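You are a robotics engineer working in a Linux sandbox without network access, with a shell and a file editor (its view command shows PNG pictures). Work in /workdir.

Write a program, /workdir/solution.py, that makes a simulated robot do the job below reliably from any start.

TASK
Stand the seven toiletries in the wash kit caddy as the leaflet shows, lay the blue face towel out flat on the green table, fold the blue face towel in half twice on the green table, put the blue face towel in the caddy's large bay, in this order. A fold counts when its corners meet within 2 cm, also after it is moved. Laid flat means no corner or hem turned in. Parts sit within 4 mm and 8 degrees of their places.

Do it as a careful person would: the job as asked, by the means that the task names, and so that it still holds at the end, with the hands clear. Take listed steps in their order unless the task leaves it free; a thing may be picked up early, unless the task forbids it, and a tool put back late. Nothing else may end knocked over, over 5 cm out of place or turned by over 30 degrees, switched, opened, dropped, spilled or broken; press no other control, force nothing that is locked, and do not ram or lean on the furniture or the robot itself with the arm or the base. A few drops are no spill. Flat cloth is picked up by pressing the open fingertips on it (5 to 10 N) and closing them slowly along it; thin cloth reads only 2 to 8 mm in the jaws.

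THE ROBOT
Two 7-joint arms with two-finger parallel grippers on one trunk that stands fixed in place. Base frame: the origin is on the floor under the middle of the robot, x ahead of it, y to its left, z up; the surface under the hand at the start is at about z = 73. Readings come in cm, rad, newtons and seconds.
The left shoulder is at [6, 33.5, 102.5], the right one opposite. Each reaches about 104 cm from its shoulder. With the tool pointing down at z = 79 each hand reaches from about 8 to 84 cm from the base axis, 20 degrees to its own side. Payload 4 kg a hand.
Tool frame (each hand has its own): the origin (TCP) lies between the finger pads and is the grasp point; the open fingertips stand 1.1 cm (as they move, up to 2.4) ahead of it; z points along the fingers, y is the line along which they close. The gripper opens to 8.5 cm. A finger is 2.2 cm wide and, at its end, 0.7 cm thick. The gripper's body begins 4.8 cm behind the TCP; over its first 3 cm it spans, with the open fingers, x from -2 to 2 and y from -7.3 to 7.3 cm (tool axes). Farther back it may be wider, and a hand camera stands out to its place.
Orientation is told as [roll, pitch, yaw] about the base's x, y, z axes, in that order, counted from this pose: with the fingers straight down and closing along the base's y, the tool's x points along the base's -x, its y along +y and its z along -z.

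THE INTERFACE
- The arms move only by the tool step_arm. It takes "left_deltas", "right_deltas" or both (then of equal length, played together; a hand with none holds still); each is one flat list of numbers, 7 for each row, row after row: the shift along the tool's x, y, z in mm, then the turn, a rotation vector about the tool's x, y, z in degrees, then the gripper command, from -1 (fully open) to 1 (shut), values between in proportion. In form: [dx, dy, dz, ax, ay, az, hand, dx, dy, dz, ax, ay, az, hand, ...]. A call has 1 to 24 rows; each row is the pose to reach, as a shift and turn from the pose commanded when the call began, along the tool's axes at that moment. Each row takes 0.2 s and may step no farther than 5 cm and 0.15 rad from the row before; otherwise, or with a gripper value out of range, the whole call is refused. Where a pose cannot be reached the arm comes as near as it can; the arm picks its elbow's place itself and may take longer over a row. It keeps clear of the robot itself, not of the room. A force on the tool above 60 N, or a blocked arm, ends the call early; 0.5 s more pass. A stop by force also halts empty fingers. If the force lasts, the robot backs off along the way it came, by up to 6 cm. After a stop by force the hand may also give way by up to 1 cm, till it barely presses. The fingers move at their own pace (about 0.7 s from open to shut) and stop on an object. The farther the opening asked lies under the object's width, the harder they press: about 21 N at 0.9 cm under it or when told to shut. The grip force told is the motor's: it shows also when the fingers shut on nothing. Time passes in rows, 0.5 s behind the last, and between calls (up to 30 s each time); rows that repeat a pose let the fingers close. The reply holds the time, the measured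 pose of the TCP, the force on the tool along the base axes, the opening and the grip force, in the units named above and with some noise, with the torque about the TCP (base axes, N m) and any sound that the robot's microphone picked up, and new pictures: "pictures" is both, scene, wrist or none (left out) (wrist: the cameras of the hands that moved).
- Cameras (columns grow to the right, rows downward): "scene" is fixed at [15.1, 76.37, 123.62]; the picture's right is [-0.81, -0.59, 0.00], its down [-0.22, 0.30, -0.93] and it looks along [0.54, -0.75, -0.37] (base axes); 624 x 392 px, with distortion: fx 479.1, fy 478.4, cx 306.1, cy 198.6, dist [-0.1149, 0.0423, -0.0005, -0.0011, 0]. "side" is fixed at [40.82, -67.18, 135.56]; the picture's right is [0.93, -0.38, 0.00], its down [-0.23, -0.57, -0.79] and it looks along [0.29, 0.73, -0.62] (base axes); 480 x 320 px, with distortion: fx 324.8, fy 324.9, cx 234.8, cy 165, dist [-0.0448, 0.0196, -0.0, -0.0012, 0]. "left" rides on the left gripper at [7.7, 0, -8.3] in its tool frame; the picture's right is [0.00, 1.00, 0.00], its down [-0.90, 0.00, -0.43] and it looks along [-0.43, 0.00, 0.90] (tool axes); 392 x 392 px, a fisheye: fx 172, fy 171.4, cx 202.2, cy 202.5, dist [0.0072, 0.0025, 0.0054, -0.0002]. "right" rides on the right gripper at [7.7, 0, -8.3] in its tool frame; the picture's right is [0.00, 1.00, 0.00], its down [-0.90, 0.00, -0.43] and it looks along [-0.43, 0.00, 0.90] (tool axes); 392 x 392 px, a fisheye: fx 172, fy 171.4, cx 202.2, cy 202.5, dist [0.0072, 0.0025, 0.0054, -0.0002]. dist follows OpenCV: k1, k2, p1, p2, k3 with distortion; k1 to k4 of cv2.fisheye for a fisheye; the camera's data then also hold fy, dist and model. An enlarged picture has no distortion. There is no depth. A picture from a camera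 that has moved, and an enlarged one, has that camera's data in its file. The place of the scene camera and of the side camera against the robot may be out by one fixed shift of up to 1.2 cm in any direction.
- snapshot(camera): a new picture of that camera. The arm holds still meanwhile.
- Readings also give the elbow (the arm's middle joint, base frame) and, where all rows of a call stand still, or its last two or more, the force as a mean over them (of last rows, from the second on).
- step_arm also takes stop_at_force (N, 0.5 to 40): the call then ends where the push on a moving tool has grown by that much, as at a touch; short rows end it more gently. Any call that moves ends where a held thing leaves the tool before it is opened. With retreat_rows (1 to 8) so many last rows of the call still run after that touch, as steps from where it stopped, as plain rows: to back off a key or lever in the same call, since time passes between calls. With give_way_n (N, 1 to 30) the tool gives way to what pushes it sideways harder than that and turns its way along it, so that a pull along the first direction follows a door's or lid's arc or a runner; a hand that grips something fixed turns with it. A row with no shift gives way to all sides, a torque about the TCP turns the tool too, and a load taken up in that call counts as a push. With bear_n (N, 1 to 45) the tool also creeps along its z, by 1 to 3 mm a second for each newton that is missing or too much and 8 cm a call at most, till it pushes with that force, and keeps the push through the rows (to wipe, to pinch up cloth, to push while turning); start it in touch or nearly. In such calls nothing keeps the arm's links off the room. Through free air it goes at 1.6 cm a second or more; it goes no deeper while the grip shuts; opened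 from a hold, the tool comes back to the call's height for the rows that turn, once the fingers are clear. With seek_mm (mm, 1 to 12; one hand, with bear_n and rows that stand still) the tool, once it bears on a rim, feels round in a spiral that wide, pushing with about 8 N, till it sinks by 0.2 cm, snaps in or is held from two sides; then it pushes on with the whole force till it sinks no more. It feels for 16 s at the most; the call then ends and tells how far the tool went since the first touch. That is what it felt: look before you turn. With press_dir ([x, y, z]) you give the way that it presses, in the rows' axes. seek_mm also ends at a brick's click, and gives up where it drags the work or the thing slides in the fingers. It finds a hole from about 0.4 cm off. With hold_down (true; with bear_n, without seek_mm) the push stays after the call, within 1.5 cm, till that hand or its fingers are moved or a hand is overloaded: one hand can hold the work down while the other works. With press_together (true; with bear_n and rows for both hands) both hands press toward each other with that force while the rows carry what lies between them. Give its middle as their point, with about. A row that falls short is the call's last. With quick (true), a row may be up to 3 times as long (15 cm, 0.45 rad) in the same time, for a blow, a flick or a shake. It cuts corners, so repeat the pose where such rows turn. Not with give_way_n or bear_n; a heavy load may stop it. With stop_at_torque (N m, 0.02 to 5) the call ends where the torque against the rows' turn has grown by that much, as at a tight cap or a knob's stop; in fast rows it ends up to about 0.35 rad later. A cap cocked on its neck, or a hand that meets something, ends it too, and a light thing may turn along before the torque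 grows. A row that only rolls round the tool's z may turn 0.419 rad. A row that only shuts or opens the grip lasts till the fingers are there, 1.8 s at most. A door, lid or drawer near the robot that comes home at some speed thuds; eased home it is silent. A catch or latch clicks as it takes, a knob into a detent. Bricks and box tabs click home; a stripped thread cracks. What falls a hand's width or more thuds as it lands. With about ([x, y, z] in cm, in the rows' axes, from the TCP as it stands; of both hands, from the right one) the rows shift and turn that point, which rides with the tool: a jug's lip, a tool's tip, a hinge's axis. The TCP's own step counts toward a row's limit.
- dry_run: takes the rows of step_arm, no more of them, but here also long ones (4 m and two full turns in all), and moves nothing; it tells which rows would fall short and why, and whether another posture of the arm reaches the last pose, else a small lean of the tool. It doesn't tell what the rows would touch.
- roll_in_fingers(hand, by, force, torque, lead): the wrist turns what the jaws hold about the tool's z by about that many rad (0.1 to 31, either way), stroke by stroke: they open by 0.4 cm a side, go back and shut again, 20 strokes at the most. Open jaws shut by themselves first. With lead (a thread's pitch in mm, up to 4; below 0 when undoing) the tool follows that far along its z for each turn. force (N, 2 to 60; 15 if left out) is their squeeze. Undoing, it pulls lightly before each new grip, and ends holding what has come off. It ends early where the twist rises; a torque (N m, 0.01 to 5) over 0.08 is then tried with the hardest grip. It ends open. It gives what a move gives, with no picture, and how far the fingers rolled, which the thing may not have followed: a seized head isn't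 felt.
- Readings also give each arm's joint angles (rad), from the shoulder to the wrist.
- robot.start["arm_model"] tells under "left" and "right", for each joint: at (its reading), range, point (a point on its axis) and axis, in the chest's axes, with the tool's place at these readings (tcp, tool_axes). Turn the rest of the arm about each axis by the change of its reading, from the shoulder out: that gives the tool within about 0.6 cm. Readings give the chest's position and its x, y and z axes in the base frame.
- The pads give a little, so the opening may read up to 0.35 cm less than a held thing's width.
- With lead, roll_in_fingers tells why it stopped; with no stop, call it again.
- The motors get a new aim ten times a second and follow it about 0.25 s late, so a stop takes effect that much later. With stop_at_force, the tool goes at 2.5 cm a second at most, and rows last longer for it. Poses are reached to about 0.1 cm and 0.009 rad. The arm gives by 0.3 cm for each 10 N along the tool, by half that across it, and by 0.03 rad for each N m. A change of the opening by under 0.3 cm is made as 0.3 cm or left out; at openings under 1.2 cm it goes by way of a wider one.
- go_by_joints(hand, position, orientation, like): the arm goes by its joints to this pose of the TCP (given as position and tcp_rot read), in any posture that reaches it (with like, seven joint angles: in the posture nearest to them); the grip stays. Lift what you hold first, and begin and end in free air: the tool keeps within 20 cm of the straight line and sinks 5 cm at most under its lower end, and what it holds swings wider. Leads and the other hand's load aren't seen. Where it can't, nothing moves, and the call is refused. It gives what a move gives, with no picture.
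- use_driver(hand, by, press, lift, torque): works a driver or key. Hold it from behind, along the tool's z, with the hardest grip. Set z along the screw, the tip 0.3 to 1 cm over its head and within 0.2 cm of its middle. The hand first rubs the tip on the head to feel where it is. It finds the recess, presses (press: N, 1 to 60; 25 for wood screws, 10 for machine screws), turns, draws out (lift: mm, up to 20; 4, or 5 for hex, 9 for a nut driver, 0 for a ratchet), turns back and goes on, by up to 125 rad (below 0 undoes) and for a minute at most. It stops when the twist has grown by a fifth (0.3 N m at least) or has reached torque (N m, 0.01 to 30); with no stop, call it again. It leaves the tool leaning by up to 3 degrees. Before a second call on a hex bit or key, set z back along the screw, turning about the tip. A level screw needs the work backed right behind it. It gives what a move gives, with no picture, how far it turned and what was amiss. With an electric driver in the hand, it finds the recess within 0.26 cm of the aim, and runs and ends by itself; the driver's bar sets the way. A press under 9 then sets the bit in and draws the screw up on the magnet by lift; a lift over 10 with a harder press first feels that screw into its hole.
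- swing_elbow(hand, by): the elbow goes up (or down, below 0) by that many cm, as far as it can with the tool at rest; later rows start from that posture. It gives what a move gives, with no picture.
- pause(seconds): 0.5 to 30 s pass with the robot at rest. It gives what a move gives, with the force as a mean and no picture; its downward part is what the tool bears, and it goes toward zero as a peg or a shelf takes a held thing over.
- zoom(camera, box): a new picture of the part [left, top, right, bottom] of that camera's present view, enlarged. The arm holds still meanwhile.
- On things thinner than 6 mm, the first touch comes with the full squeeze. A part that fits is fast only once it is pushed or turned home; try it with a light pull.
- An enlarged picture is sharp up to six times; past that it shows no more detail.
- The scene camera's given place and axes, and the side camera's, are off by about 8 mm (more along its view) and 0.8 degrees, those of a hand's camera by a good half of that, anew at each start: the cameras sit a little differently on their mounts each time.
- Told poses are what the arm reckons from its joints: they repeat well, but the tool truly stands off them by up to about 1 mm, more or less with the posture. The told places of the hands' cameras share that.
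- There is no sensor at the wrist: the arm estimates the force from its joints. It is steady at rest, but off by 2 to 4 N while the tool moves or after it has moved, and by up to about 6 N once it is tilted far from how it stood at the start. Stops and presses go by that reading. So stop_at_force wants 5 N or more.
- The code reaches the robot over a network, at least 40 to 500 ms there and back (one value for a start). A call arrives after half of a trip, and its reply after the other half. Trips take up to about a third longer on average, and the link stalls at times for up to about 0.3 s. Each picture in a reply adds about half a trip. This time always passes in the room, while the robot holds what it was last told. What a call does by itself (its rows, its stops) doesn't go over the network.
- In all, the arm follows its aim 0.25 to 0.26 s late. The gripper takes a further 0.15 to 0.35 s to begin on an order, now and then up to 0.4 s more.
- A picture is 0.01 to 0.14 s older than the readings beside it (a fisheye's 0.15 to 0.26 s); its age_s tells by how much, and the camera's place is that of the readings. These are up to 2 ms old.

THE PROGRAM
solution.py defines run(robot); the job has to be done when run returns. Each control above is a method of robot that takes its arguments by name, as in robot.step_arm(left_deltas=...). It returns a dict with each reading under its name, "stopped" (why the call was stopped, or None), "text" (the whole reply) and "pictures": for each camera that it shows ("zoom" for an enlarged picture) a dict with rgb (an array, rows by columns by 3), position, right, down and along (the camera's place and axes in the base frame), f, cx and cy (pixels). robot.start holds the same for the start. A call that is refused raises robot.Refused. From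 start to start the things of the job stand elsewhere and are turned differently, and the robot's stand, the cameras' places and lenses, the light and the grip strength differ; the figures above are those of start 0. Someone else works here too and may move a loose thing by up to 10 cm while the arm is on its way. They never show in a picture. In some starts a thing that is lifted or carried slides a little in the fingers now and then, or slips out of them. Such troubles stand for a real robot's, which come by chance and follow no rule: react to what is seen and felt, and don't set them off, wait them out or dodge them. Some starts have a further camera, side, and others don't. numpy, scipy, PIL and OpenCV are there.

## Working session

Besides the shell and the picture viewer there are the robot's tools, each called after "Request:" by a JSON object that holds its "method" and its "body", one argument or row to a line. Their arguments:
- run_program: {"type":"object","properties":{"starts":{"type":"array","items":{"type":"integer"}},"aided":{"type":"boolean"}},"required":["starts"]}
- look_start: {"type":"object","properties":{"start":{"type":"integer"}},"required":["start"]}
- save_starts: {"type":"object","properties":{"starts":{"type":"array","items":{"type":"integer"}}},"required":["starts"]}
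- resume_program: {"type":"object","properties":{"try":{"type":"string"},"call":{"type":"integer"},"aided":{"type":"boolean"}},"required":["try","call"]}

Start 0 reads:
t: 0.0
left_position: [44.07, 13.27, 106.61]
left_tcp_rot: [0.0, -0.002, 0.002]
left_contact_force: [0.0, 0.0, 0.0]
left_torque: [0.0, 0.0, 0.0]
left_grip_width: 8.53
left_grip_force: 0.2
left_joint angles: [-0.037, 0.375, -0.754, 1.436, 0.257, 1.429, 2.423]
left_elbow: [21.01, 34.29, 141.8]
right_position: [49.28, -22.91, 97.66]
right_tcp_rot: [0.0, 0.0, 0.0]
right_contact_force: [0.0, 0.0, 0.0]
right_torque: [0.0, 0.0, 0.0]
right_grip_width: 8.53
right_grip_force: 0.1
right_joint angles: [-0.401, 0.585, -1.016, 1.587, 0.515, 1.262, 2.442]
right_elbow: [26.61, -42.7, 137.91]
chest position: [-0.01, 0.01, 102.47]
chest axes: [[1.0, -0.0002, 0.0], [0.0002, 1.0, 0.0], [0.0, 0.0, 1.0]]
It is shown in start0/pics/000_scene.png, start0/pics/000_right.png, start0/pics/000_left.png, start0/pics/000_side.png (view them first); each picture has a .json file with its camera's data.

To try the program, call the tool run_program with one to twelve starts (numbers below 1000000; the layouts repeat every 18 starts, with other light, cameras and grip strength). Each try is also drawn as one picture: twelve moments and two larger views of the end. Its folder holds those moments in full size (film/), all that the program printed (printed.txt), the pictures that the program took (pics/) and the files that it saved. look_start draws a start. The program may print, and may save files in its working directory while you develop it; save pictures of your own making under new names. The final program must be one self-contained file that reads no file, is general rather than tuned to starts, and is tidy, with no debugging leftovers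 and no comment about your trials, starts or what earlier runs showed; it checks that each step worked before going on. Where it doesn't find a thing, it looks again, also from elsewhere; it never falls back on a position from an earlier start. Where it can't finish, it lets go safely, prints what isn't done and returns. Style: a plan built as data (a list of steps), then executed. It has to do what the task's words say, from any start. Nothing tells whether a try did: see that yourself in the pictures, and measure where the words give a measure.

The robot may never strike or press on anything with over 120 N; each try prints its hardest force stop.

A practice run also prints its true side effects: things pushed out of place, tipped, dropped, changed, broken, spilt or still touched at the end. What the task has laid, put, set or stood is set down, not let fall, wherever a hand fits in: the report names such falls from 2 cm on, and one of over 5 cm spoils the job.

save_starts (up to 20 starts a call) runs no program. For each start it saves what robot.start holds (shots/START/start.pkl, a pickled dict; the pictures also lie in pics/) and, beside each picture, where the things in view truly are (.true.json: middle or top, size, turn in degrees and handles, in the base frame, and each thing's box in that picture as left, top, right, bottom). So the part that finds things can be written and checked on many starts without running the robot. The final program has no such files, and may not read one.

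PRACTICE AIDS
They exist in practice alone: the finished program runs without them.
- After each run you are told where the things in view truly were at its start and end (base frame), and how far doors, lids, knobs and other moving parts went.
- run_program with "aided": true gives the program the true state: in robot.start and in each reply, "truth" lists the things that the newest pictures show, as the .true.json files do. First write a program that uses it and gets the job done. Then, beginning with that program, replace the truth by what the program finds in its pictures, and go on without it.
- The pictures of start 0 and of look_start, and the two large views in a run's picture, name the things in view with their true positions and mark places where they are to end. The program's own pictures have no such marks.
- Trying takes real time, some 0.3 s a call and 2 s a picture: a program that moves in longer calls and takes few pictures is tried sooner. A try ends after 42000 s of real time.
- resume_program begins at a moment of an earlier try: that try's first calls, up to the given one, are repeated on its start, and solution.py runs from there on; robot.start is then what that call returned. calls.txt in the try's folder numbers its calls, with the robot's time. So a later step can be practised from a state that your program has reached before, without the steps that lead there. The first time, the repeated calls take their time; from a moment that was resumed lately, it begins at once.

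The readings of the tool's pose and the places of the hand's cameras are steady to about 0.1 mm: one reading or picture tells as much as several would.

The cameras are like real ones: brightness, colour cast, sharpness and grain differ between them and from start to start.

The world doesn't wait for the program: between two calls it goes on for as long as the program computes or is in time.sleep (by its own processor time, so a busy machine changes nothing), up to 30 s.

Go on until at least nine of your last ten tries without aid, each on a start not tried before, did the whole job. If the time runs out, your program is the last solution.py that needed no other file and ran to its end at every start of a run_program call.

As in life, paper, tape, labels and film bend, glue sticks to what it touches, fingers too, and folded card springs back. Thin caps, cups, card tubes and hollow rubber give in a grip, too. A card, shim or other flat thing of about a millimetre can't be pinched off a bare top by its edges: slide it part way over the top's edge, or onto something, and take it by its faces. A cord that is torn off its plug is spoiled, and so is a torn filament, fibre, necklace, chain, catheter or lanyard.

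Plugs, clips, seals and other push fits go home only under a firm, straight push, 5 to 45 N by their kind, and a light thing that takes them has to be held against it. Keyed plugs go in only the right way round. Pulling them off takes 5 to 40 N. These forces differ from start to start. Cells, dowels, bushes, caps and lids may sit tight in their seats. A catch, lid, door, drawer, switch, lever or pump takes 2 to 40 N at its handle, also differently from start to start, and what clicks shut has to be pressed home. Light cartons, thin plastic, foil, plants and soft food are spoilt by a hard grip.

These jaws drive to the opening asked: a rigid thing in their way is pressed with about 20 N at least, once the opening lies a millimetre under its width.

```bash
cd /workdir; ls -laR . | head -60; nproc; python3 -c "import cv2, scipy, numpy; print(cv2.__version__, scipy.__version__, numpy.__version__)"; for f in start0/pics/*.json; do echo $f; cat $f; echo; done
```

```text
.:
total 16
drwxr-xr-x  4 agent agent 4096 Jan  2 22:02 .
drwxr-xr-x 22 root  root  4096 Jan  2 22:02 ..
drwxr-xr-x  2 agent agent 4096 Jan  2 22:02 pics
drwxr-xr-x  3 agent agent 4096 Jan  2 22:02 start0

./pics:
total 8
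drwxr-xr-x 2 agent agent 4096 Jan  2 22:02 .
drwxr-xr-x 4 agent agent 4096 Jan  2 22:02 ..

./start0:
total 12
drwxr-xr-x 3 agent agent 4096 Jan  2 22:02 .
drwxr-xr-x 4 agent agent 4096 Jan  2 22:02 ..
drwxr-xr-x 2 agent agent 4096 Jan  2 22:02 pics

./start0/pics:
total 1092
drwxr-xr-x 2 agent agent   4096 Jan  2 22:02 .
drwxr-xr-x 3 agent agent   4096 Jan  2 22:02 ..
-rw-r--r-- 1 agent agent    269 Jan  1  1970 000_left.json
-rw-r--r-- 1 agent agent 217282 Jan  1  1970 000_left.png
-rw-r--r-- 1 agent agent    269 Jan  1  1970 000_right.json
-rw-r--r-- 1 agent agent 242227 Jan  1  1970 000_right.png
-rw-r--r-- 1 agent agent    276 Jan  1  1970 000_scene.json
-rw-r--r-- 1 agent agent 371598 Jan  1  1970 000_scene.png
-rw-r--r-- 1 agent agent    270 Jan  1  1970 000_side.json
-rw-r--r-- 1 agent agent 252273 Jan  1  1970 000_side.png
2
4.12.0 1.16.1 2.3.5
start0/pics/000_left.json
{"position": [36.36, 13.28, 114.92], "right": [-0.0019, 1.0, -0.0006], "down": [0.9015, 0.0019, 0.4326], "along": [0.4327, 0.0003, -0.9015], "f": 172.0, "cx": 202.2, "cy": 202.5, "fy": 171.4, "dist": [0.0072, 0.0025, 0.0054, -0.0002], "model": "fisheye", "age_s": 0.19}
start0/pics/000_right.json
{"position": [41.55, -22.86, 106.13], "right": [0.0003, 1.0, -0.0], "down": [0.9018, -0.0003, 0.4322], "along": [0.4322, -0.0002, -0.9018], "f": 172.0, "cx": 202.2, "cy": 202.5, "fy": 171.4, "dist": [0.0072, 0.0025, 0.0054, -0.0002], "model": "fisheye", "age_s": 0.188}
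start0/pics/000_scene.json
{"position": [15.1, 76.37, 123.62], "right": [-0.8095, -0.5871, 0.0], "down": [-0.2197, 0.3029, -0.9274], "along": [0.5445, -0.7507, -0.3742], "f": 479.1, "cx": 306.1, "cy": 198.6, "fy": 478.4, "dist": [-0.1149, 0.0423, -0.0005, -0.0011, 0], "model": "radial", "age_s": 0.028}
start0/pics/000_side.json
{"position": [40.82, -67.18, 135.56], "right": [0.9269, -0.3752, 0.0], "down": [-0.232, -0.573, -0.786], "along": [0.295, 0.7286, -0.6182], "f": 324.8, "cx": 234.8, "cy": 165.0, "fy": 324.9, "dist": [-0.0448, 0.0196, -0.0, -0.0012, 0], "model": "radial", "age_s": 0.046}
```

View /workdir/start0/pics/000_scene.png

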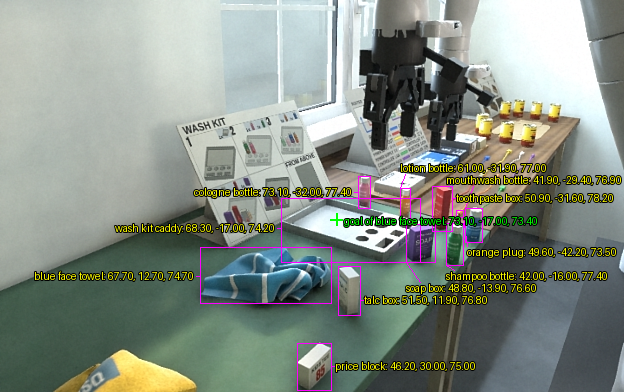

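View /workdir/start0/pics/000_right.png

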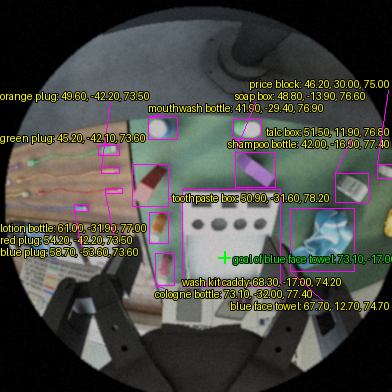

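View /workdir/start0/pics/000_left.png

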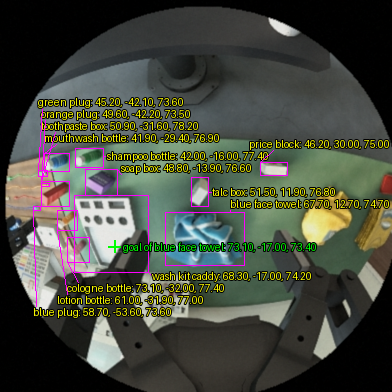

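View /workdir/start0/pics/000_side.png

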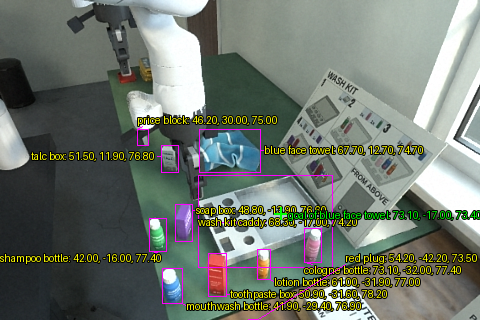

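Request:
{"method": "save_starts", "body": {
  "starts": [0,1,2,3,4,5,6,7,8,9,10,11,12,13,14,15,16,17]
}}

```text
shots/0: start.pkl, pics/000_scene.true.json, pics/000_right.true.json, pics/000_left.true.json, pics/000_side.true.json
shots/1: start.pkl, pics/000_scene.true.json, pics/000_right.true.json, pics/000_left.true.json, pics/000_side.true.json
shots/2: start.pkl, pics/000_scene.true.json, pics/000_right.true.json, pics/000_left.true.json, pics/000_side.true.json
shots/3: start.pkl, pics/000_scene.true.json, pics/000_right.true.json, pics/000_left.true.json, pics/000_side.true.json
shots/4: start.pkl, pics/000_scene.true.json, pics/000_right.true.json, pics/000_left.true.json, pics/000_side.true.json
shots/5: start.pkl, pics/000_scene.true.json, pics/000_right.true.json, pics/000_left.true.json, pics/000_side.true.json
shots/6: start.pkl, pics/000_scene.true.json, pics/000_right.true.json, pics/000_left.true.json, pics/000_side.true.json
shots/7: start.pkl, pics/000_scene.true.json, pics/000_right.true.json, pics/000_left.true.json, pics/000_side.true.json
shots/8: start.pkl, pics/000_scene.true.json, pics/000_right.true.json, pics/000_left.true.json, pics/000_side.true.json
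shots/9: start.pkl, pics/000_scene.true.json, pics/000_right.true.json, pics/000_left.true.json, pics/000_side.true.json
shots/10: start.pkl, pics/000_scene.true.json, pics/000_right.true.json, pics/000_left.true.json, pics/000_side.true.json
shots/11: start.pkl, pics/000_scene.true.json, pics/000_right.true.json, pics/000_left.true.json, pics/000_side.true.json
shots/12: start.pkl, pics/000_scene.true.json, pics/000_right.true.json, pics/000_left.true.json, pics/000_side.true.json
shots/13: start.pkl, pics/000_scene.true.json, pics/000_right.true.json, pics/000_left.true.json, pics/000_side.true.json
shots/14: start.pkl, pics/000_scene.true.json, pics/000_right.true.json, pics/000_left.true.json, pics/000_side.true.json
shots/15: start.pkl, pics/000_scene.true.json, pics/000_right.true.json, pics/000_left.true.json, pics/000_side.true.json
shots/16: start.pkl, pics/000_scene.true.json, pics/000_right.true.json, pics/000_left.true.json, pics/000_side.true.json
shots/17: start.pkl, pics/000_scene.true.json, pics/000_right.true.json, pics/000_left.true.json, pics/000_side.true.json
```

```bash
cd /workdir; ls shots/0 shots/0/pics; cat shots/0/pics/000_scene.true.json; echo; python3 - <<'E'
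import pickle
s=pickle.load(open('shots/0/start.pkl','rb'))
for k,v in s.items():
    if k=='pictures':
        for c,p in v.items(): print(c,{a:(b if a!='rgb' else b.shape) for a,b in p.items()})
    else: print(k,repr(v)[:2500])
E
```

```text
shots/0:
pics
start.pkl

shots/0/pics:
000_left.json
000_left.png
000_left.true.json
000_right.json
000_right.png
000_right.true.json
000_scene.json
000_scene.png
000_scene.true.json
000_side.json
000_side.png
000_side.true.json
{"time_s": 0.0, "things": [{"name": "wash kit caddy", "centre": [68.3, -17.0, 74.2], "size": [19.8, 28.2, 2.4], "yaw": -90.0, "tilt": 0, "foot_top_z": [73.0, 75.4], "box": [281, 198, 420, 262]}, {"name": "shampoo bottle", "centre": [42.0, -16.0, 77.4], "size": [2.8, 2.8, 8.8], "yaw": -10.0, "tilt": 0, "foot_top_z": [73.0, 81.8], "box": [446, 223, 463, 265]}, {"name": "cologne bottle", "centre": [73.1, -32.0, 77.4], "size": [2.8, 2.8, 8.8], "yaw": 170.0, "tilt": 0, "foot_top_z": [73.0, 81.8], "box": [358, 176, 370, 208]}, {"name": "mouthwash bottle", "centre": [41.9, -29.4, 76.9], "size": [3.3, 3.3, 7.8], "yaw": -152.0, "tilt": 0, "foot_top_z": [73.0, 80.8], "box": [465, 208, 482, 242]}, {"name": "lotion bottle", "centre": [61.0, -31.9, 77.0], "size": [2.4, 2.4, 8.0], "yaw": 88.0, "tilt": 0, "foot_top_z": [73.0, 81.0], "box": [400, 188, 410, 219]}, {"name": "soap box", "centre": [48.8, -13.9, 76.6], "size": [5.0, 2.2, 7.2], "yaw": -121.0, "tilt": 0, "foot_top_z": [73.0, 80.2], "box": [406, 224, 435, 262]}, {"name": "toothpaste box", "centre": [50.9, -31.6, 78.2], "size": [3.0, 2.4, 10.5], "yaw": -32.0, "tilt": 0, "foot_top_z": [73.0, 83.5], "box": [432, 186, 452, 231]}, {"name": "talc box", "centre": [51.5, 11.9, 76.8], "size": [3.8, 2.2, 7.6], "yaw": 148.0, "tilt": 0, "foot_top_z": [73.0, 80.6], "box": [338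, 266, 360, 315]}, {"name": "blue face towel", "centre": [67.7, 12.7, 74.7], "corners": [[78.3, 21.5, 74.4], [64.6, 20.9, 73.8], [59.3, 5.7, 74.5], [74.8, 0.6, 73.3]], "top_z": 78.3, "own_corners": [[66.6, 15.3, 73.3], [58.6, 10.3, 76.1], [74.8, 0.6, 73.3], [75.7, 25.5, 73.6]], "lies_open": 0.44, "box": [200, 247, 331, 303]}, {"name": "green table", "top": [74.7, 32.0, 73.0], "size": [136.0, 68.0], "yaw": -90.0}, {"name": "caddy's large bay", "top": [73.1, -17.0, 73.4], "size": [18.6, 17.4], "yaw": -90.0}, {"name": "orange plug", "centre": [49.6, -42.2, 73.5], "size": [1.1, 1.1, 4.2], "yaw": 0.0, "tilt": 90, "foot_top_z": [72.9, 74.2], "box": [456, 210, 463, 217]}, {"name": "green plug", "centre": [45.2, -42.1, 73.6], "size": [1.5, 1.2, 4.5], "yaw": 0.0, "tilt": 90, "foot_top_z": [73.0, 74.2]}, {"name": "red plug", "centre": [54.2, -42.2, 73.5], "size": [1.1, 1.1, 4.2], "yaw": 0.0, "tilt": 90, "foot_top_z": [73.0, 74.1]}, {"name": "price block", "centre": [46.2, 30.0, 75.0], "size": [5.6, 2.2, 4.0], "yaw": -90.0, "tilt": 0, "foot_top_z": [73.0, 77.0], "box": [297, 343, 331, 390]}, {"name": "blue plug", "centre": [58.7, -53.6, 73.6], "size": [1.5, 1.2, 4.5], "yaw": 0.0, "tilt": 90, "foot_top_z": [73.0, 74.2]}]}
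stopped None
text 't: 0.0\nleft_position: [44.07, 13.27, 106.61]\nleft_tcp_rot: [0.0, -0.002, 0.002]\nleft_contact_force: [0.0, 0.0, 0.0]\nleft_torque: [0.0, 0.0, 0.0]\nleft_grip_width: 8.53\nleft_grip_force: 0.2\nleft_joint angles: [-0.037, 0.375, -0.754, 1.436, 0.257, 1.429, 2.423]\nleft_elbow: [21.01, 34.29, 141.8]\nright_position: [49.28, -22.91, 97.66]\nright_tcp_rot: [0.0, 0.0, 0.0]\nright_contact_force: [0.0, 0.0, 0.0]\nright_torque: [0.0, 0.0, 0.0]\nright_grip_width: 8.53\nright_grip_force: 0.1\nright_joint angles: [-0.401, 0.585, -1.016, 1.587, 0.515, 1.262, 2.442]\nright_elbow: [26.61, -42.7, 137.91]\nchest position: [-0.01, 0.01, 102.47]\nchest axes: [[1.0, -0.0002, 0.0], [0.0002, 1.0, 0.0], [0.0, 0.0, 1.0]]'
t 0.0
left_position [44.07, 13.27, 106.61]
left_tcp_rot [0.0, -0.002, 0.002]
left_contact_force [0.0, 0.0, 0.0]
left_torque [0.0, 0.0, 0.0]
left_grip_width 8.53
left_grip_force 0.2
left_joint angles [-0.037, 0.375, -0.754, 1.436, 0.257, 1.429, 2.423]
left_elbow [21.01, 34.29, 141.8]
right_position [49.28, -22.91, 97.66]
right_tcp_rot [0.0, 0.0, 0.0]
right_contact_force [0.0, 0.0, 0.0]
right_torque [0.0, 0.0, 0.0]
right_grip_width 8.53
right_grip_force 0.1
right_joint angles [-0.401, 0.585, -1.016, 1.587, 0.515, 1.262, 2.442]
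right_elbow [26.61, -42.7, 137.91]
chest position [-0.01, 0.01, 102.47]
chest axes [[1.0, -0.0002, 0.0], [0.0002, 1.0, 0.0], [0.0, 0.0, 1.0]]
scene {'position': array([ 15.1 ,  76.37, 123.62]), 'right': array([-0.8095, -0.5871,  0.    ]), 'down': array([-0.2197,  0.3029, -0.9274]), 'along': array([ 0.5445, -0.7507, -0.3742]), 'f': 479.1, 'cx': 306.1, 'cy': 198.6, 'fy': 478.4, 'dist': array([-0.1149,  0.0423, -0.0005, -0.0011,  0.    ]), 'model': 'radial', 'age_s': 0.028, 'rgb': (392, 624, 3)}
right {'position': array([ 41.55, -22.86, 106.13]), 'right': array([ 3.e-04,  1.e+00, -0.e+00]), 'down': array([ 9.018e-01, -3.000e-04,  4.322e-01]), 'along': array([ 4.322e-01, -2.000e-04, -9.018e-01]), 'f': 172.0, 'cx': 202.2, 'cy': 202.5, 'fy': 171.4, 'dist': array([ 0.0072,  0.0025,  0.0054, -0.0002]), 'model': 'fisheye', 'age_s': 0.188, 'rgb': (392, 392, 3)}
left {'position': array([ 36.36,  13.28, 114.92]), 'right': array([-1.9e-03,  1.0e+00, -6.0e-04]), 'down': array([0.9015, 0.0019, 0.4326]), 'along': array([ 4.327e-01,  3.000e-04, -9.015e-01]), 'f': 172.0, 'cx': 202.2, 'cy': 202.5, 'fy': 171.4, 'dist': array([ 0.0072,  0.0025,  0.0054, -0.0002]), 'model': 'fisheye', 'age_s': 0.19, 'rgb': (392, 392, 3)}
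side {'position': array([ 40.82, -67.18, 135.56]), 'right': array([ 0.9269, -0.3752,  0.    ]), 'down': array([-0.232, -0.573, -0.786]), 'along': array([ 0.295 ,  0.7286, -0.6182]), 'f': 324.8, 'cx': 234.8, 'cy': 165.0, 'fy': 324.9, 'dist': array([-0.0448,  0.0196, -0.    , -0.0012,  0.    ]), 'model': 'radial', 'age_s': 0.046, 'rgb': (320, 480, 3)}
arm_model {'left': {'at': [-0.03718, 0.37559, -0.75346, 1.43571, 0.25691, 1.42942, 2.42287], 'range': [[-3.05433, 3.05433], [-2.19911, 2.19911], [-3.05433, 3.05433], [0.03491, 2.53073], [-3.05433, 3.05433], [-2.04204, 2.04204], [-3.05433, 3.05433]], 'point': [[6.0, 33.0, -12.84], [5.98, 33.54, 0.0], [13.67, 34.46, 19.57], [20.99, 34.27, 39.3], [36.16, 20.22, 36.55], [44.05, 13.32, 35.07], [44.06, 13.3, 18.32]], 'axis': [[0.0, 0.0, -1.0], [-0.0371, 0.9993, 0.0], [0.3666, 0.0136, 0.9303], [0.609, 0.7524, -0.251], [0.7464, -0.6507, -0.1398], [0.6572, 0.7537, 0.0007], [0.0013, -0.0002, -1.0]], 'slides': [False, False, False, False, False, False, False], 'tcp': [44.08, 13.3, 4.12], 'tool_axes': [[-1.0, -0.0017, -0.0013], [-0.0017, 1.0, -0.0002], [0.0013, -0.0002, -1.0]]}, 'right': {'at': [-0.40212, 0.58538, -1.01578, 1.58616, 0.5154, 1.26135, 2.44154], 'range': [[-3.05433, 3.05433], [-2.19911, 2.19911], [-3.05433, 3.05433], [0.03491, 2.53073], [-3.05433, 3.05433], [-2.04204, 2.04204], [-3.05433, 3.05433]], 'point': [[6.0, -33.0, -12.84], [5.79, -33.49, 0.0], [16.24, -38.63, 17.54], [26.65, -42.69, 35.37], [41.56, -29.42, 29.34], [49.27, -22.91, 26.12], [49.27, -22.89, 9.37]], 'axis': [[0.0, 0.0, 1.0], [0.3914, 0.9202, 0.0], [-0.5084, 0.2162, -0.8335], [-0.4456, 0.7622, 0.4695], [-0.729, -0.6134, 0.3039], [-0.6439, 0.7652, -0.0001], [-0.0005, -0.0004, 1.0]], 'slides': [False, False, False, False, False, False, False], 'tcp': [49.27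, -22.89, -4.83], 'tool_axes': [[-1.0, 0.0005, -0.0005], [0.0005, 1.0, 0.0004], [0.0005, 0.0004, -1.0]]}}
```

```bash
cd /workdir; mkdir -p dev; cat > dev/summ.py <<'E'
import pickle,json,glob
for s in range(18):
    T={}
    for f in glob.glob(f'shots/{s}/pics/*.true.json'):
        for t in json.load(open(f))['things']: T[t['name']]=t
    st=pickle.load(open(f'shots/{s}/start.pkl','rb'))
    print('=====',s,list(st['pictures']),st['left_position'],st['right_position'],st['chest position'], st['pictures']['scene']['position'])
    for n,t in sorted(T.items()):
        print('  ',n,{k:v for k,v in t.items() if k not in('name','box','tilt','corners','foot_top_z')})
E
python3 dev/summ.py | head -150
```

```text
===== 0 ['scene', 'right', 'left', 'side'] [44.07, 13.27, 106.61] [49.28, -22.91, 97.66] [-0.01, 0.01, 102.47] [ 15.1   76.37 123.62]
   blue face towel {'centre': [67.7, 12.7, 74.7], 'top_z': 78.3, 'own_corners': [[66.6, 15.3, 73.3], [58.6, 10.3, 76.1], [74.8, 0.6, 73.3], [75.7, 25.5, 73.6]], 'lies_open': 0.44}
   blue plug {'centre': [58.7, -53.6, 73.6], 'size': [1.5, 1.2, 4.5], 'yaw': 0.0}
   caddy's large bay {'top': [73.1, -17.0, 73.4], 'size': [18.6, 17.4], 'yaw': -90.0}
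   cologne bottle {'centre': [73.1, -32.0, 77.4], 'size': [2.8, 2.8, 8.8], 'yaw': 170.0}
   green plug {'centre': [45.2, -42.1, 73.6], 'size': [1.5, 1.2, 4.5], 'yaw': 0.0}
   green table {'top': [74.7, 32.0, 73.0], 'size': [136.0, 68.0], 'yaw': -90.0}
   lotion bottle {'centre': [61.0, -31.9, 77.0], 'size': [2.4, 2.4, 8.0], 'yaw': 88.0}
   mouthwash bottle {'centre': [41.9, -29.4, 76.9], 'size': [3.3, 3.3, 7.8], 'yaw': -152.0}
   orange plug {'centre': [49.6, -42.2, 73.5], 'size': [1.1, 1.1, 4.2], 'yaw': 0.0}
   price block {'centre': [46.2, 30.0, 75.0], 'size': [5.6, 2.2, 4.0], 'yaw': -90.0}
   red plug {'centre': [54.2, -42.2, 73.5], 'size': [1.1, 1.1, 4.2], 'yaw': 0.0}
   shampoo bottle {'centre': [42.0, -16.0, 77.4], 'size': [2.8, 2.8, 8.8], 'yaw': -10.0}
   soap box {'centre': [48.8, -13.9, 76.6], 'size': [5.0, 2.2, 7.2], 'yaw': -121.0}
   talc box {'centre': [51.5, 11.9, 76.8], 'size': [3.8, 2.2, 7.6], 'yaw': 148.0}
   toothpaste box {'centre': [50.9, -31.6, 78.2], 'size': [3.0, 2.4, 10.5], 'yaw': -32.0}
   wash kit caddy {'centre': [68.3, -17.0, 74.2], 'size': [19.8, 28.2, 2.4], 'yaw': -90.0}
===== 1 ['scene', 'right', 'left', 'side'] [51.85, 16.16, 102.12] [51.14, -37.06, 106.91] [-0.01, -0.01, 102.48] [ -0.74 -67.42 103.59]
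   blue face towel {'centre': [56.9, 11.9, 74.8], 'top_z': 78.4, 'own_corners': [[56.1, 13.5, 73.3], [47.5, 7.4, 75.3], [64.4, 0.3, 73.3], [64.8, 24.4, 73.5]], 'lies_open': 0.41}
   blue plug {'centre': [48.7, -58.6, 73.6], 'size': [1.5, 1.2, 4.5], 'yaw': 0.0}
   caddy's large bay {'top': [63.3, -24.8, 73.4], 'size': [18.6, 17.4], 'yaw': -88.0}
   cologne bottle {'centre': [40.9, -37.6, 77.4], 'size': [2.8, 2.8, 8.8], 'yaw': -180.0}
   green plug {'centre': [35.2, -47.1, 73.6], 'size': [1.5, 1.2, 4.5], 'yaw': 0.0}
   green table {'top': [64.7, 27.0, 73.0], 'size': [136.0, 68.0], 'yaw': -90.0}
   lotion bottle {'centre': [62.6, -39.0, 77.0], 'size': [2.4, 2.4, 8.0], 'yaw': -101.0}
   mouthwash bottle {'centre': [32.7, -29.9, 76.9], 'size': [3.3, 3.3, 7.8], 'yaw': 74.0}
   orange plug {'centre': [39.6, -47.2, 73.5], 'size': [1.1, 1.1, 4.2], 'yaw': 0.0}
   price block {'centre': [36.2, 25.0, 75.0], 'size': [5.6, 2.2, 4.0], 'yaw': -90.0}
   red plug {'centre': [44.2, -47.2, 73.5], 'size': [1.1, 1.1, 4.2], 'yaw': 0.0}
   shampoo bottle {'centre': [43.1, -8.9, 77.4], 'size': [2.8, 2.8, 8.8], 'yaw': 22.0}
   soap box {'centre': [36.2, -21.7, 76.6], 'size': [5.0, 2.2, 7.2], 'yaw': 105.0}
   talc box {'centre': [36.3, -10.1, 76.8], 'size': [3.8, 2.2, 7.6], 'yaw': 173.0}
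   toothpaste box {'centre': [39.1, -33.3, 78.2], 'size': [3.0, 2.4, 10.5], 'yaw': 0.0}
   wash kit caddy {'centre': [58.5, -25.0, 74.2], 'size': [19.8, 28.2, 2.4], 'yaw': -88.0}
===== 2 ['scene', 'right', 'left', 'side'] [48.3, 24.87, 105.59] [48.6, -24.44, 102.58] [-0.0, -0.01, 102.48] [ 20.58 -77.37 119.94]
   blue face towel {'centre': [53.6, 15.2, 74.7], 'top_z': 78.1, 'own_corners': [[52.5, 16.9, 73.3], [43.3, 11.5, 75.1], [60.1, 2.4, 73.3], [63.2, 27.4, 73.5]], 'lies_open': 0.44}
   blue plug {'centre': [48.7, -53.5, 73.6], 'size': [1.5, 1.2, 4.5], 'yaw': 0.0}
   caddy's large bay {'top': [62.2, -15.9, 73.4], 'size': [18.6, 17.4], 'yaw': -89.0}
   cologne bottle {'centre': [39.0, -16.7, 77.4], 'size': [2.8, 2.8, 8.8], 'yaw': 36.0}
   green plug {'centre': [35.2, -42.1, 73.6], 'size': [1.5, 1.2, 4.5], 'yaw': 0.0}
   green table {'top': [64.7, 32.0, 73.0], 'size': [136.0, 68.0], 'yaw': -90.0}
   lotion bottle {'centre': [37.6, -29.9, 77.0], 'size': [2.4, 2.4, 8.0], 'yaw': -138.0}
   mouthwash bottle {'centre': [64.3, -30.3, 76.9], 'size': [3.3, 3.3, 7.8], 'yaw': -156.0}
   orange plug {'centre': [39.6, -42.2, 73.5], 'size': [1.1, 1.1, 4.2], 'yaw': 0.0}
   price block {'centre': [36.2, 30.0, 75.0], 'size': [5.6, 2.2, 4.0], 'yaw': -90.0}
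   red plug {'centre': [44.2, -42.2, 73.5], 'size': [1.1, 1.1, 4.2], 'yaw': 0.0}
   shampoo bottle {'centre': [40.8, -1.1, 77.4], 'size': [2.8, 2.8, 8.8], 'yaw': 1.0}
   soap box {'centre': [37.1, -9.7, 76.6], 'size': [5.0, 2.2, 7.2], 'yaw': -42.0}
   talc box {'centre': [37.5, -23.3, 76.8], 'size': [3.8, 2.2, 7.6], 'yaw': 70.0}
   toothpaste box {'centre': [41.5, 5.9, 78.2], 'size': [3.0, 2.4, 10.5], 'yaw': -48.0}
   wash kit caddy {'centre': [57.4, -16.0, 74.2], 'size': [19.8, 28.2, 2.4], 'yaw': -89.0}
===== 3 ['scene', 'right', 'left', 'side'] [53.83, 7.19, 106.8] [52.52, -37.08, 102.02] [-0.01, -0.02, 102.47] [ 15.7  -93.   113.05]
   blue face towel {'centre': [59.9, 7.0, 74.7], 'top_z': 78.2, 'own_corners': [[59.0, 8.7, 73.3], [49.3, 3.5, 74.7], [66.5, -6.6, 73.3], [70.2, 18.6, 73.5]], 'lies_open': 0.46}
   blue plug {'centre': [48.7, -63.6, 73.6], 'size': [1.5, 1.2, 4.5], 'yaw': 0.0}
   caddy's large bay {'top': [63.2, -29.4, 73.4], 'size': [18.6, 17.4], 'yaw': -93.0}
   cologne bottle {'centre': [44.8, -13.1, 77.4], 'size': [2.8, 2.8, 8.8], 'yaw': 26.0}
   green plug {'centre': [35.2, -52.1, 73.6], 'size': [1.5, 1.2, 4.5], 'yaw': 0.0}
   green table {'top': [64.7, 22.0, 73.0], 'size': [136.0, 68.0], 'yaw': -90.0}
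   lotion bottle {'centre': [32.4, -44.2, 77.0], 'size': [2.4, 2.4, 8.0], 'yaw': -16.0}
   mouthwash bottle {'centre': [38.1, -22.8, 76.9], 'size': [3.3, 3.3, 7.8], 'yaw': -10.0}
   orange plug {'centre': [39.6, -52.2, 73.5], 'size': [1.1, 1.1, 4.2], 'yaw': 0.0}
   price block {'centre': [36.2, 20.0, 75.0], 'size': [5.6, 2.2, 4.0], 'yaw': -90.0}
   red plug {'centre': [44.2, -52.2, 73.5], 'size': [1.1, 1.1, 4.2], 'yaw': 0.0}
   shampoo bottle {'centre': [68.4, -43.4, 77.4], 'size': [2.8, 2.8, 8.8], 'yaw': -44.0}
   soap box {'centre': [33.1, -13.0, 76.6], 'size': [5.0, 2.2, 7.2], 'yaw': 93.0}
   talc box {'centre': [40.7, 2.2, 76.8], 'size': [3.8, 2.2, 7.6], 'yaw': -25.0}
   toothpaste box {'centre': [34.6, -36.3, 78.2], 'size': [3.0, 2.4, 10.5], 'yaw': -118.0}
   wash kit caddy {'centre': [58.4, -29.1, 74.2], 'size': [19.8, 28.2, 2.4], 'yaw': -93.0}
===== 4 ['scene', 'right', 'left', 'side'] [57.52, 5.25, 105.4] [48.4, -41.7, 101.3] [-0.0, -0.01, 102.49] [ 30.33 -88.8  110.21]
   blue face towel {'centre': [59.4, 6.2, 74.7], 'top_z': 78.2, 'own_corners': [[58.2, 8.5, 73.3], [49.3, 1.5, 76.8], [62.3, -6.4, 73.3], [70.0, 17.3, 73.5]], 'lies_open': 0.43}
   blue plug {'centre': [53.7, -63.6, 73.6], 'size': [1.5, 1.2, 4.5], 'yaw': 0.0}
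   caddy's large bay {'top': [68.2, -26.1, 73.4], 'size': [18.6, 17.4], 'yaw': -93.0}
   cologne bottle {'centre': [38.0, -29.1, 77.4], 'size': [2.8, 2.8, 8.8], 'yaw': -10.0}
   green plug {'centre': [40.2, -52.1, 73.6], 'size': [1.5, 1.2, 4.5], 'yaw': 0.0}
   green table {'top': [69.7, 22.0, 73.0], 'size': [136.0, 68.0], 'yaw': -90.0}
   lotion bottle {'centre': [50.5, -39.9, 77.0], 'size': [2.4, 2.4, 8.0], 'yaw': -23.0}
   mouthwash bottle {'centre': [73.7, -42.8, 76.9], 'size': [3.3, 3.3, 7.8], 'yaw': 171.0}
   orange plug {'centre': [44.6, -52.2, 73.5], 'size': [1.1, 1.1, 4.2], 'yaw': 0.0}
   red lead {'centre': [49.2, -65.4, 73.3], 'top_z': 73.5}
   red plug {'centre': [49.2, -52.2, 73.5], 'size': [1.1, 1.1, 4.2], 'yaw': 0.0}
   shampoo bottle {'centre': [44.3, -26.0, 77.4], 'size': [2.8, 2.8, 8.8], 'yaw': 79.0}
   soap box {'centre': [41.3, -14.3, 76.6], 'size': [5.0, 2.2, 7.2], 'yaw': -92.0}
   talc box {'centre': [46.0, 1.6, 76.8], 'size': [3.8, 2.2, 7.6], 'yaw': -122.0}
   toothpaste box {'centre': [41.9, -38.9, 78.2], 'size': [3.0, 2.4, 10.5], 'yaw': -3.0}
   wash kit caddy {'centre': [63.4, -25.8, 74.2], 'size': [19.8, 28.2, 2.4], 'yaw': -93.0}
===== 5 ['scene', 'right', 'left', 'side'] [53.73, 8.2, 101.34] [53.38, -32.88, 100.71] [0.01, -0.0, 102.47] [ -0.66 115.02 111.01]
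   blue face towel {'centre': [52.0, 4.5, 74.8], 'top_z': 78.1, 'own_corners': [[51.5, 6.2, 73.3], [43.2, 0.3, 75.7], [60.4, -6.6, 73.3], [57.8, 18.4, 73.5]], 'lies_open': 0.43}
   caddy's large bay {'top': [63.1, -27.0, 73.4], 'size': [18.6, 17.4], 'yaw': -90.0}
   cologne bottle {'centre': [44.3, -41.9, 77.4], 'size': [2.8, 2.8, 8.8], 'yaw': 39.0}
   green plug {'centre': [35.2, -52.1, 73.6], 'size': [1.5, 1.2, 4.5], 'yaw': 0.0}
   green table {'top': [64.7, 22.0, 73.0], 'size': [136.0, 68.0], 'yaw': -90.0}
   lotion bottle {'centre': [37.2, -41.5, 77.0], 'size': [2.4, 2.4, 8.0], 'yaw': -69.0}
   mouthwash bottle {'centre': [67.0, -42.8, 76.9], 'size': [3.3, 3.3, 7.8], 'yaw': 49.0}
   orange plug {'centre': [39.6, -52.2, 73.5], 'size': [1.1, 1.1, 4.2], 'yaw': 0.0}
   price block {'centre': [36.2, 20.0, 75.0], 'size': [5.6, 2.2, 4.0], 'yaw': -90.0}
   red plug {'centre': [44.2, -52.2, 73.5], 'size': [1.1, 1.1, 4.2], 'yaw': 0.0}
   shampoo bottle {'centre': [36.6, -33.6, 77.4], 'size': [2.8, 2.8, 8.8], 'yaw': -1.0}
   soap box {'centre': [35.0, -5.3, 76.6], 'size': [5.0, 2.2, 7.2], 'yaw': 148.0}
   talc box {'centre': [50.7, -42.9, 76.8], 'size': [3.8, 2.2, 7.6], 'yaw': 161.0}
   toothpaste box {'centre': [36.0, -16.1, 78.2], 'size': [3.0, 2.4, 10.5], 'yaw': -170.0}
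   wash kit caddy {'centre': [58.3, -27.0, 74.2], 'size': [19.8, 28.2, 2.4], 'yaw': -90.0}
   wash kit leaflet {'centre': [84.8, -23.7, 86.3], 'size': [42.0, 19.3, 26.5], 'yaw': -89.0}
===== 6 ['scene', 'right', 'left', 'side'] [53.54, 9.21, 101.4] [50.63, -37.0, 104.26] [-0.02, -0.01, 102.46] [ 26.44 -87.07 127.27]
   blue face towel {'centre': [61.6, 0.7, 74.6], 'top_z': 78.0, 'own_corners': [[60.7, 2.2, 73.3], [52.3, -3.7, 75.3], [69.8, -10.9, 73.3], [69.3, 14.8, 73.5]], 'lies_open': 0.45}
   caddy's large bay {'top': [68.1, -32.0, 73.4], 'size': [18.6, 17.4], 'yaw': -90.0}
   cologne bottle {'centre': [39.4, -41.2, 77.4], 'size': [2.8, 2.8, 8.8], 'yaw': 7.0}
   green plug {'centre': [40.2, -57.1, 73.6], 'size': [1.5, 1.2, 4.5], 'yaw': 0.0}
   green table {'top': [69.7, 17.0, 73.0], 'size': [136.0, 68.0], 'yaw': -90.0}
   lotion bottle {'centre': [45.2, -43.7, 77.0], 'size': [2.4, 2.4, 8.0], 'yaw': -156.0}
   mouthwash bottle {'centre': [71.7, -45.8, 76.9], 'size': [3.3, 3.3, 7.8], 'yaw': 12.0}
   orange plug {'centre': [44.6, -57.2, 73.5], 'size': [1.1, 1.1, 4.2], 'yaw': 0.0}
   price block {'centre': [41.2, 15.0, 75.0], 'size': [5.6, 2.2, 4.0], 'yaw': -90.0}
   red plug {'centre': [49.2, -57.2, 73.5], 'size': [1.1, 1.1, 4.2], 'yaw': 0.0}
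   shampoo bottle {'centre': [44.3, -32.8, 77.4], 'size': [2.8, 2.8, 8.8], 'yaw': -42.0}
   soap box {'centre': [45.2, -11.3, 76.6], 'size': [5.0, 2.2, 7.2], 'yaw': 144.0}
   talc box {'centre': [43.0, -21.8, 76.8], 'size': [3.8, 2.2, 7.6], 'yaw': 161.0}
   toothpaste box {'centre': [43.0, -17.0, 78.2], 'size': [3.0, 2.4, 10.5], 'yaw': -163.0}
   wash kit caddy {'centre': [63.3, -32.0, 74.2], 'size': [19.8, 28.2, 2.4], 'yaw': -90.0}
   yellow t-shirt {'centre': [56.9, 38.0, 75.2], 'top_z': 79.5, 'own_corners': [[51.8, 35.7, 73.3], [57.3, 38.6, 73.2], [60.1, 31.8, 73.1], [52.5, 49.5, 73.1]], 'lies_open': 0.22, 'neck': [61.4, 41.5, 73.2]}
===== 7 ['scene', 'right', 'left', 'side'] [52.31, 14.68, 102.69] [51.37, -36.04, 100.83] [-0.01, -0.01, 102.47] [ 14.36  88.1  116.31]
   blue face towel {'centre': [45.9, 9.2, 74.7], 'top_z': 78.1, 'own_corners': [[44.8, 10.5, 73.4], [36.7, 3.6, 75.1], [54.8, -1.8, 73.3], [52.9, 23.4, 73.5]], 'lies_open': 0.44}
   blue plug {'centre': [43.7, -58.5, 73.6], 'size': [1.5, 1.2, 4.5], 'yaw': 0.0}
   caddy's large bay {'top': [58.1, -22.0, 73.4], 'size': [18.6, 17.4], 'yaw': -90.0}
   cologne bottle {'centre': [32.7, -12.3, 77.4], 'size': [2.8, 2.8, 8.8], 'yaw': 33.0}
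   green plug {'centre': [30.2, -47.1, 73.6], 'size': [1.5, 1.2, 4.5], 'yaw': 0.0}
   green table {'top': [59.7, 27.0, 73.0], 'size': [136.0, 68.0], 'yaw': -90.0}
   lotion bottle {'centre': [35.6, -37.4, 77.0], 'size': [2.4, 2.4, 8.0], 'yaw': -63.0}
   mouthwash bottle {'centre': [27.9, -31.3, 76.9], 'size': [3.3, 3.3, 7.8], 'yaw': 169.0}
   orange plug {'centre': [34.6, -47.2, 73.5], 'size': [1.1, 1.1, 4.2], 'yaw': 0.0}
   price block {'centre': [31.2, 25.0, 75.0], 'size': [5.6, 2.2, 4.0], 'yaw': -90.0}
   red plug {'centre': [39.2, -47.2, 73.5], 'size': [1.1, 1.1, 4.2], 'yaw': 0.0}
   shampoo bottle {'centre': [49.2, -36.3, 77.4], 'size': [2.8, 2.8, 8.8], 'yaw': -49.0}
   soap box {'centre': [34.1, -29.9, 76.6], 'size': [5.0, 2.2, 7.2], 'yaw': -82.0}
   talc box {'centre': [33.1, 7.1, 76.8], 'size': [3.8, 2.2, 7.6], 'yaw': 122.0}
   toothpaste box {'centre': [33.5, -18.9, 78.2], 'size': [3.0, 2.4, 10.5], 'yaw': 113.0}
   wash kit caddy {'centre': [53.3, -22.0, 74.2], 'size': [19.8, 28.2, 2.4], 'yaw': -90.0}
===== 8 ['scene', 'right', 'left', 'side'] [53.86, 7.12, 104.78] [46.9, -34.17, 101.48] [0.0, 0.02, 102.47] [ 16.28 -81.33 120.13]
   blue face towel {'centre': [50.4, 1.6, 74.7], 'top_z': 78.1, 'own_corners': [[49.8, 4.4, 73.4], [40.3, -5.2, 75.8], [52.6, -10.2, 73.3], [60.4, 12.4, 73.3]], 'lies_open': 0.41}
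   blue plug {'centre': [48.7, -63.5, 73.6], 'size': [1.5, 1.2, 4.5], 'yaw': 0.0}
   caddy's large bay {'top': [63.8, -26.7, 73.4], 'size': [18.6, 17.4], 'yaw': -93.0}
   cologne bottle {'centre': [43.6, -41.6, 77.4], 'size': [2.8, 2.8, 8.8], 'yaw': -38.0}
   green plug {'centre': [35.2, -52.1, 73.6], 'size': [1.5, 1.2, 4.5], 'yaw': 0.0}
   green table {'top': [64.7, 22.0, 73.0], 'size': [136.0, 68.0], 'yaw': -90.0}
   lotion bottle {'centre': [50.6, -42.6, 77.0], 'size': [2.4, 2.4, 8.0], 'yaw': 1.0}
   mouthwash bottle {'centre': [39.4, -19.7, 76.9], 'size': [3.3, 3.3, 7.8], 'yaw': 1.0}
   orange plug {'centre': [39.6, -52.2, 73.5], 'size': [1.1, 1.1, 4.2], 'yaw': 0.0}
   price block {'centre': [36.2, 20.0, 75.0], 'size': [5.6, 2.2, 4.0], 'yaw': -90.0}
   red plug {'centre': [44.2, -52.2, 73.5], 'size': [1.1, 1.1, 4.2], 'yaw': 0.0}
   shampoo bottle {'centre': [33.8, -31.2, 77.4], 'size': [2.8, 2.8, 8.8], 'yaw': -143.0}
   soap box {'centre': [38.1, -9.8, 76.6], 'size': [5.0, 2.2, 7.2], 'yaw': 73.0}Traceback (most recent call last):
  File "/workdir/dev/summ.py", line 9, in <module>
    print('  ',n,{k:v for k,v in t.items() if k not in('name','box','tilt','corners','foot_top_z')})
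    ~~~~~^^^^^^^^^^^^^^^^^^^^^^^^^^^^^^^^^^^^^^^^^^^^^^^^^^^^^^^^^^^^^^^^^^^^^^^^^^^^^^^^^^^^^^^^^^^
BrokenPipeError: [Errno 32] Broken pipe
```

```bash
cd /workdir; python3 - <<'E'
import cv2,numpy as np
for k in range(2):
    ims=[cv2.imread(f'shots/{s}/pics/000_scene.png') for s in range(9*k,9*k+9)]
    ims=[cv2.resize(i,(624,392)) for i in ims]
    cv2.imwrite(f'dev/m{k}.png',np.vstack([np.hstack(ims[3*r:3*r+3]) for r in range(3)]))
E
```

```text
(no output)
```

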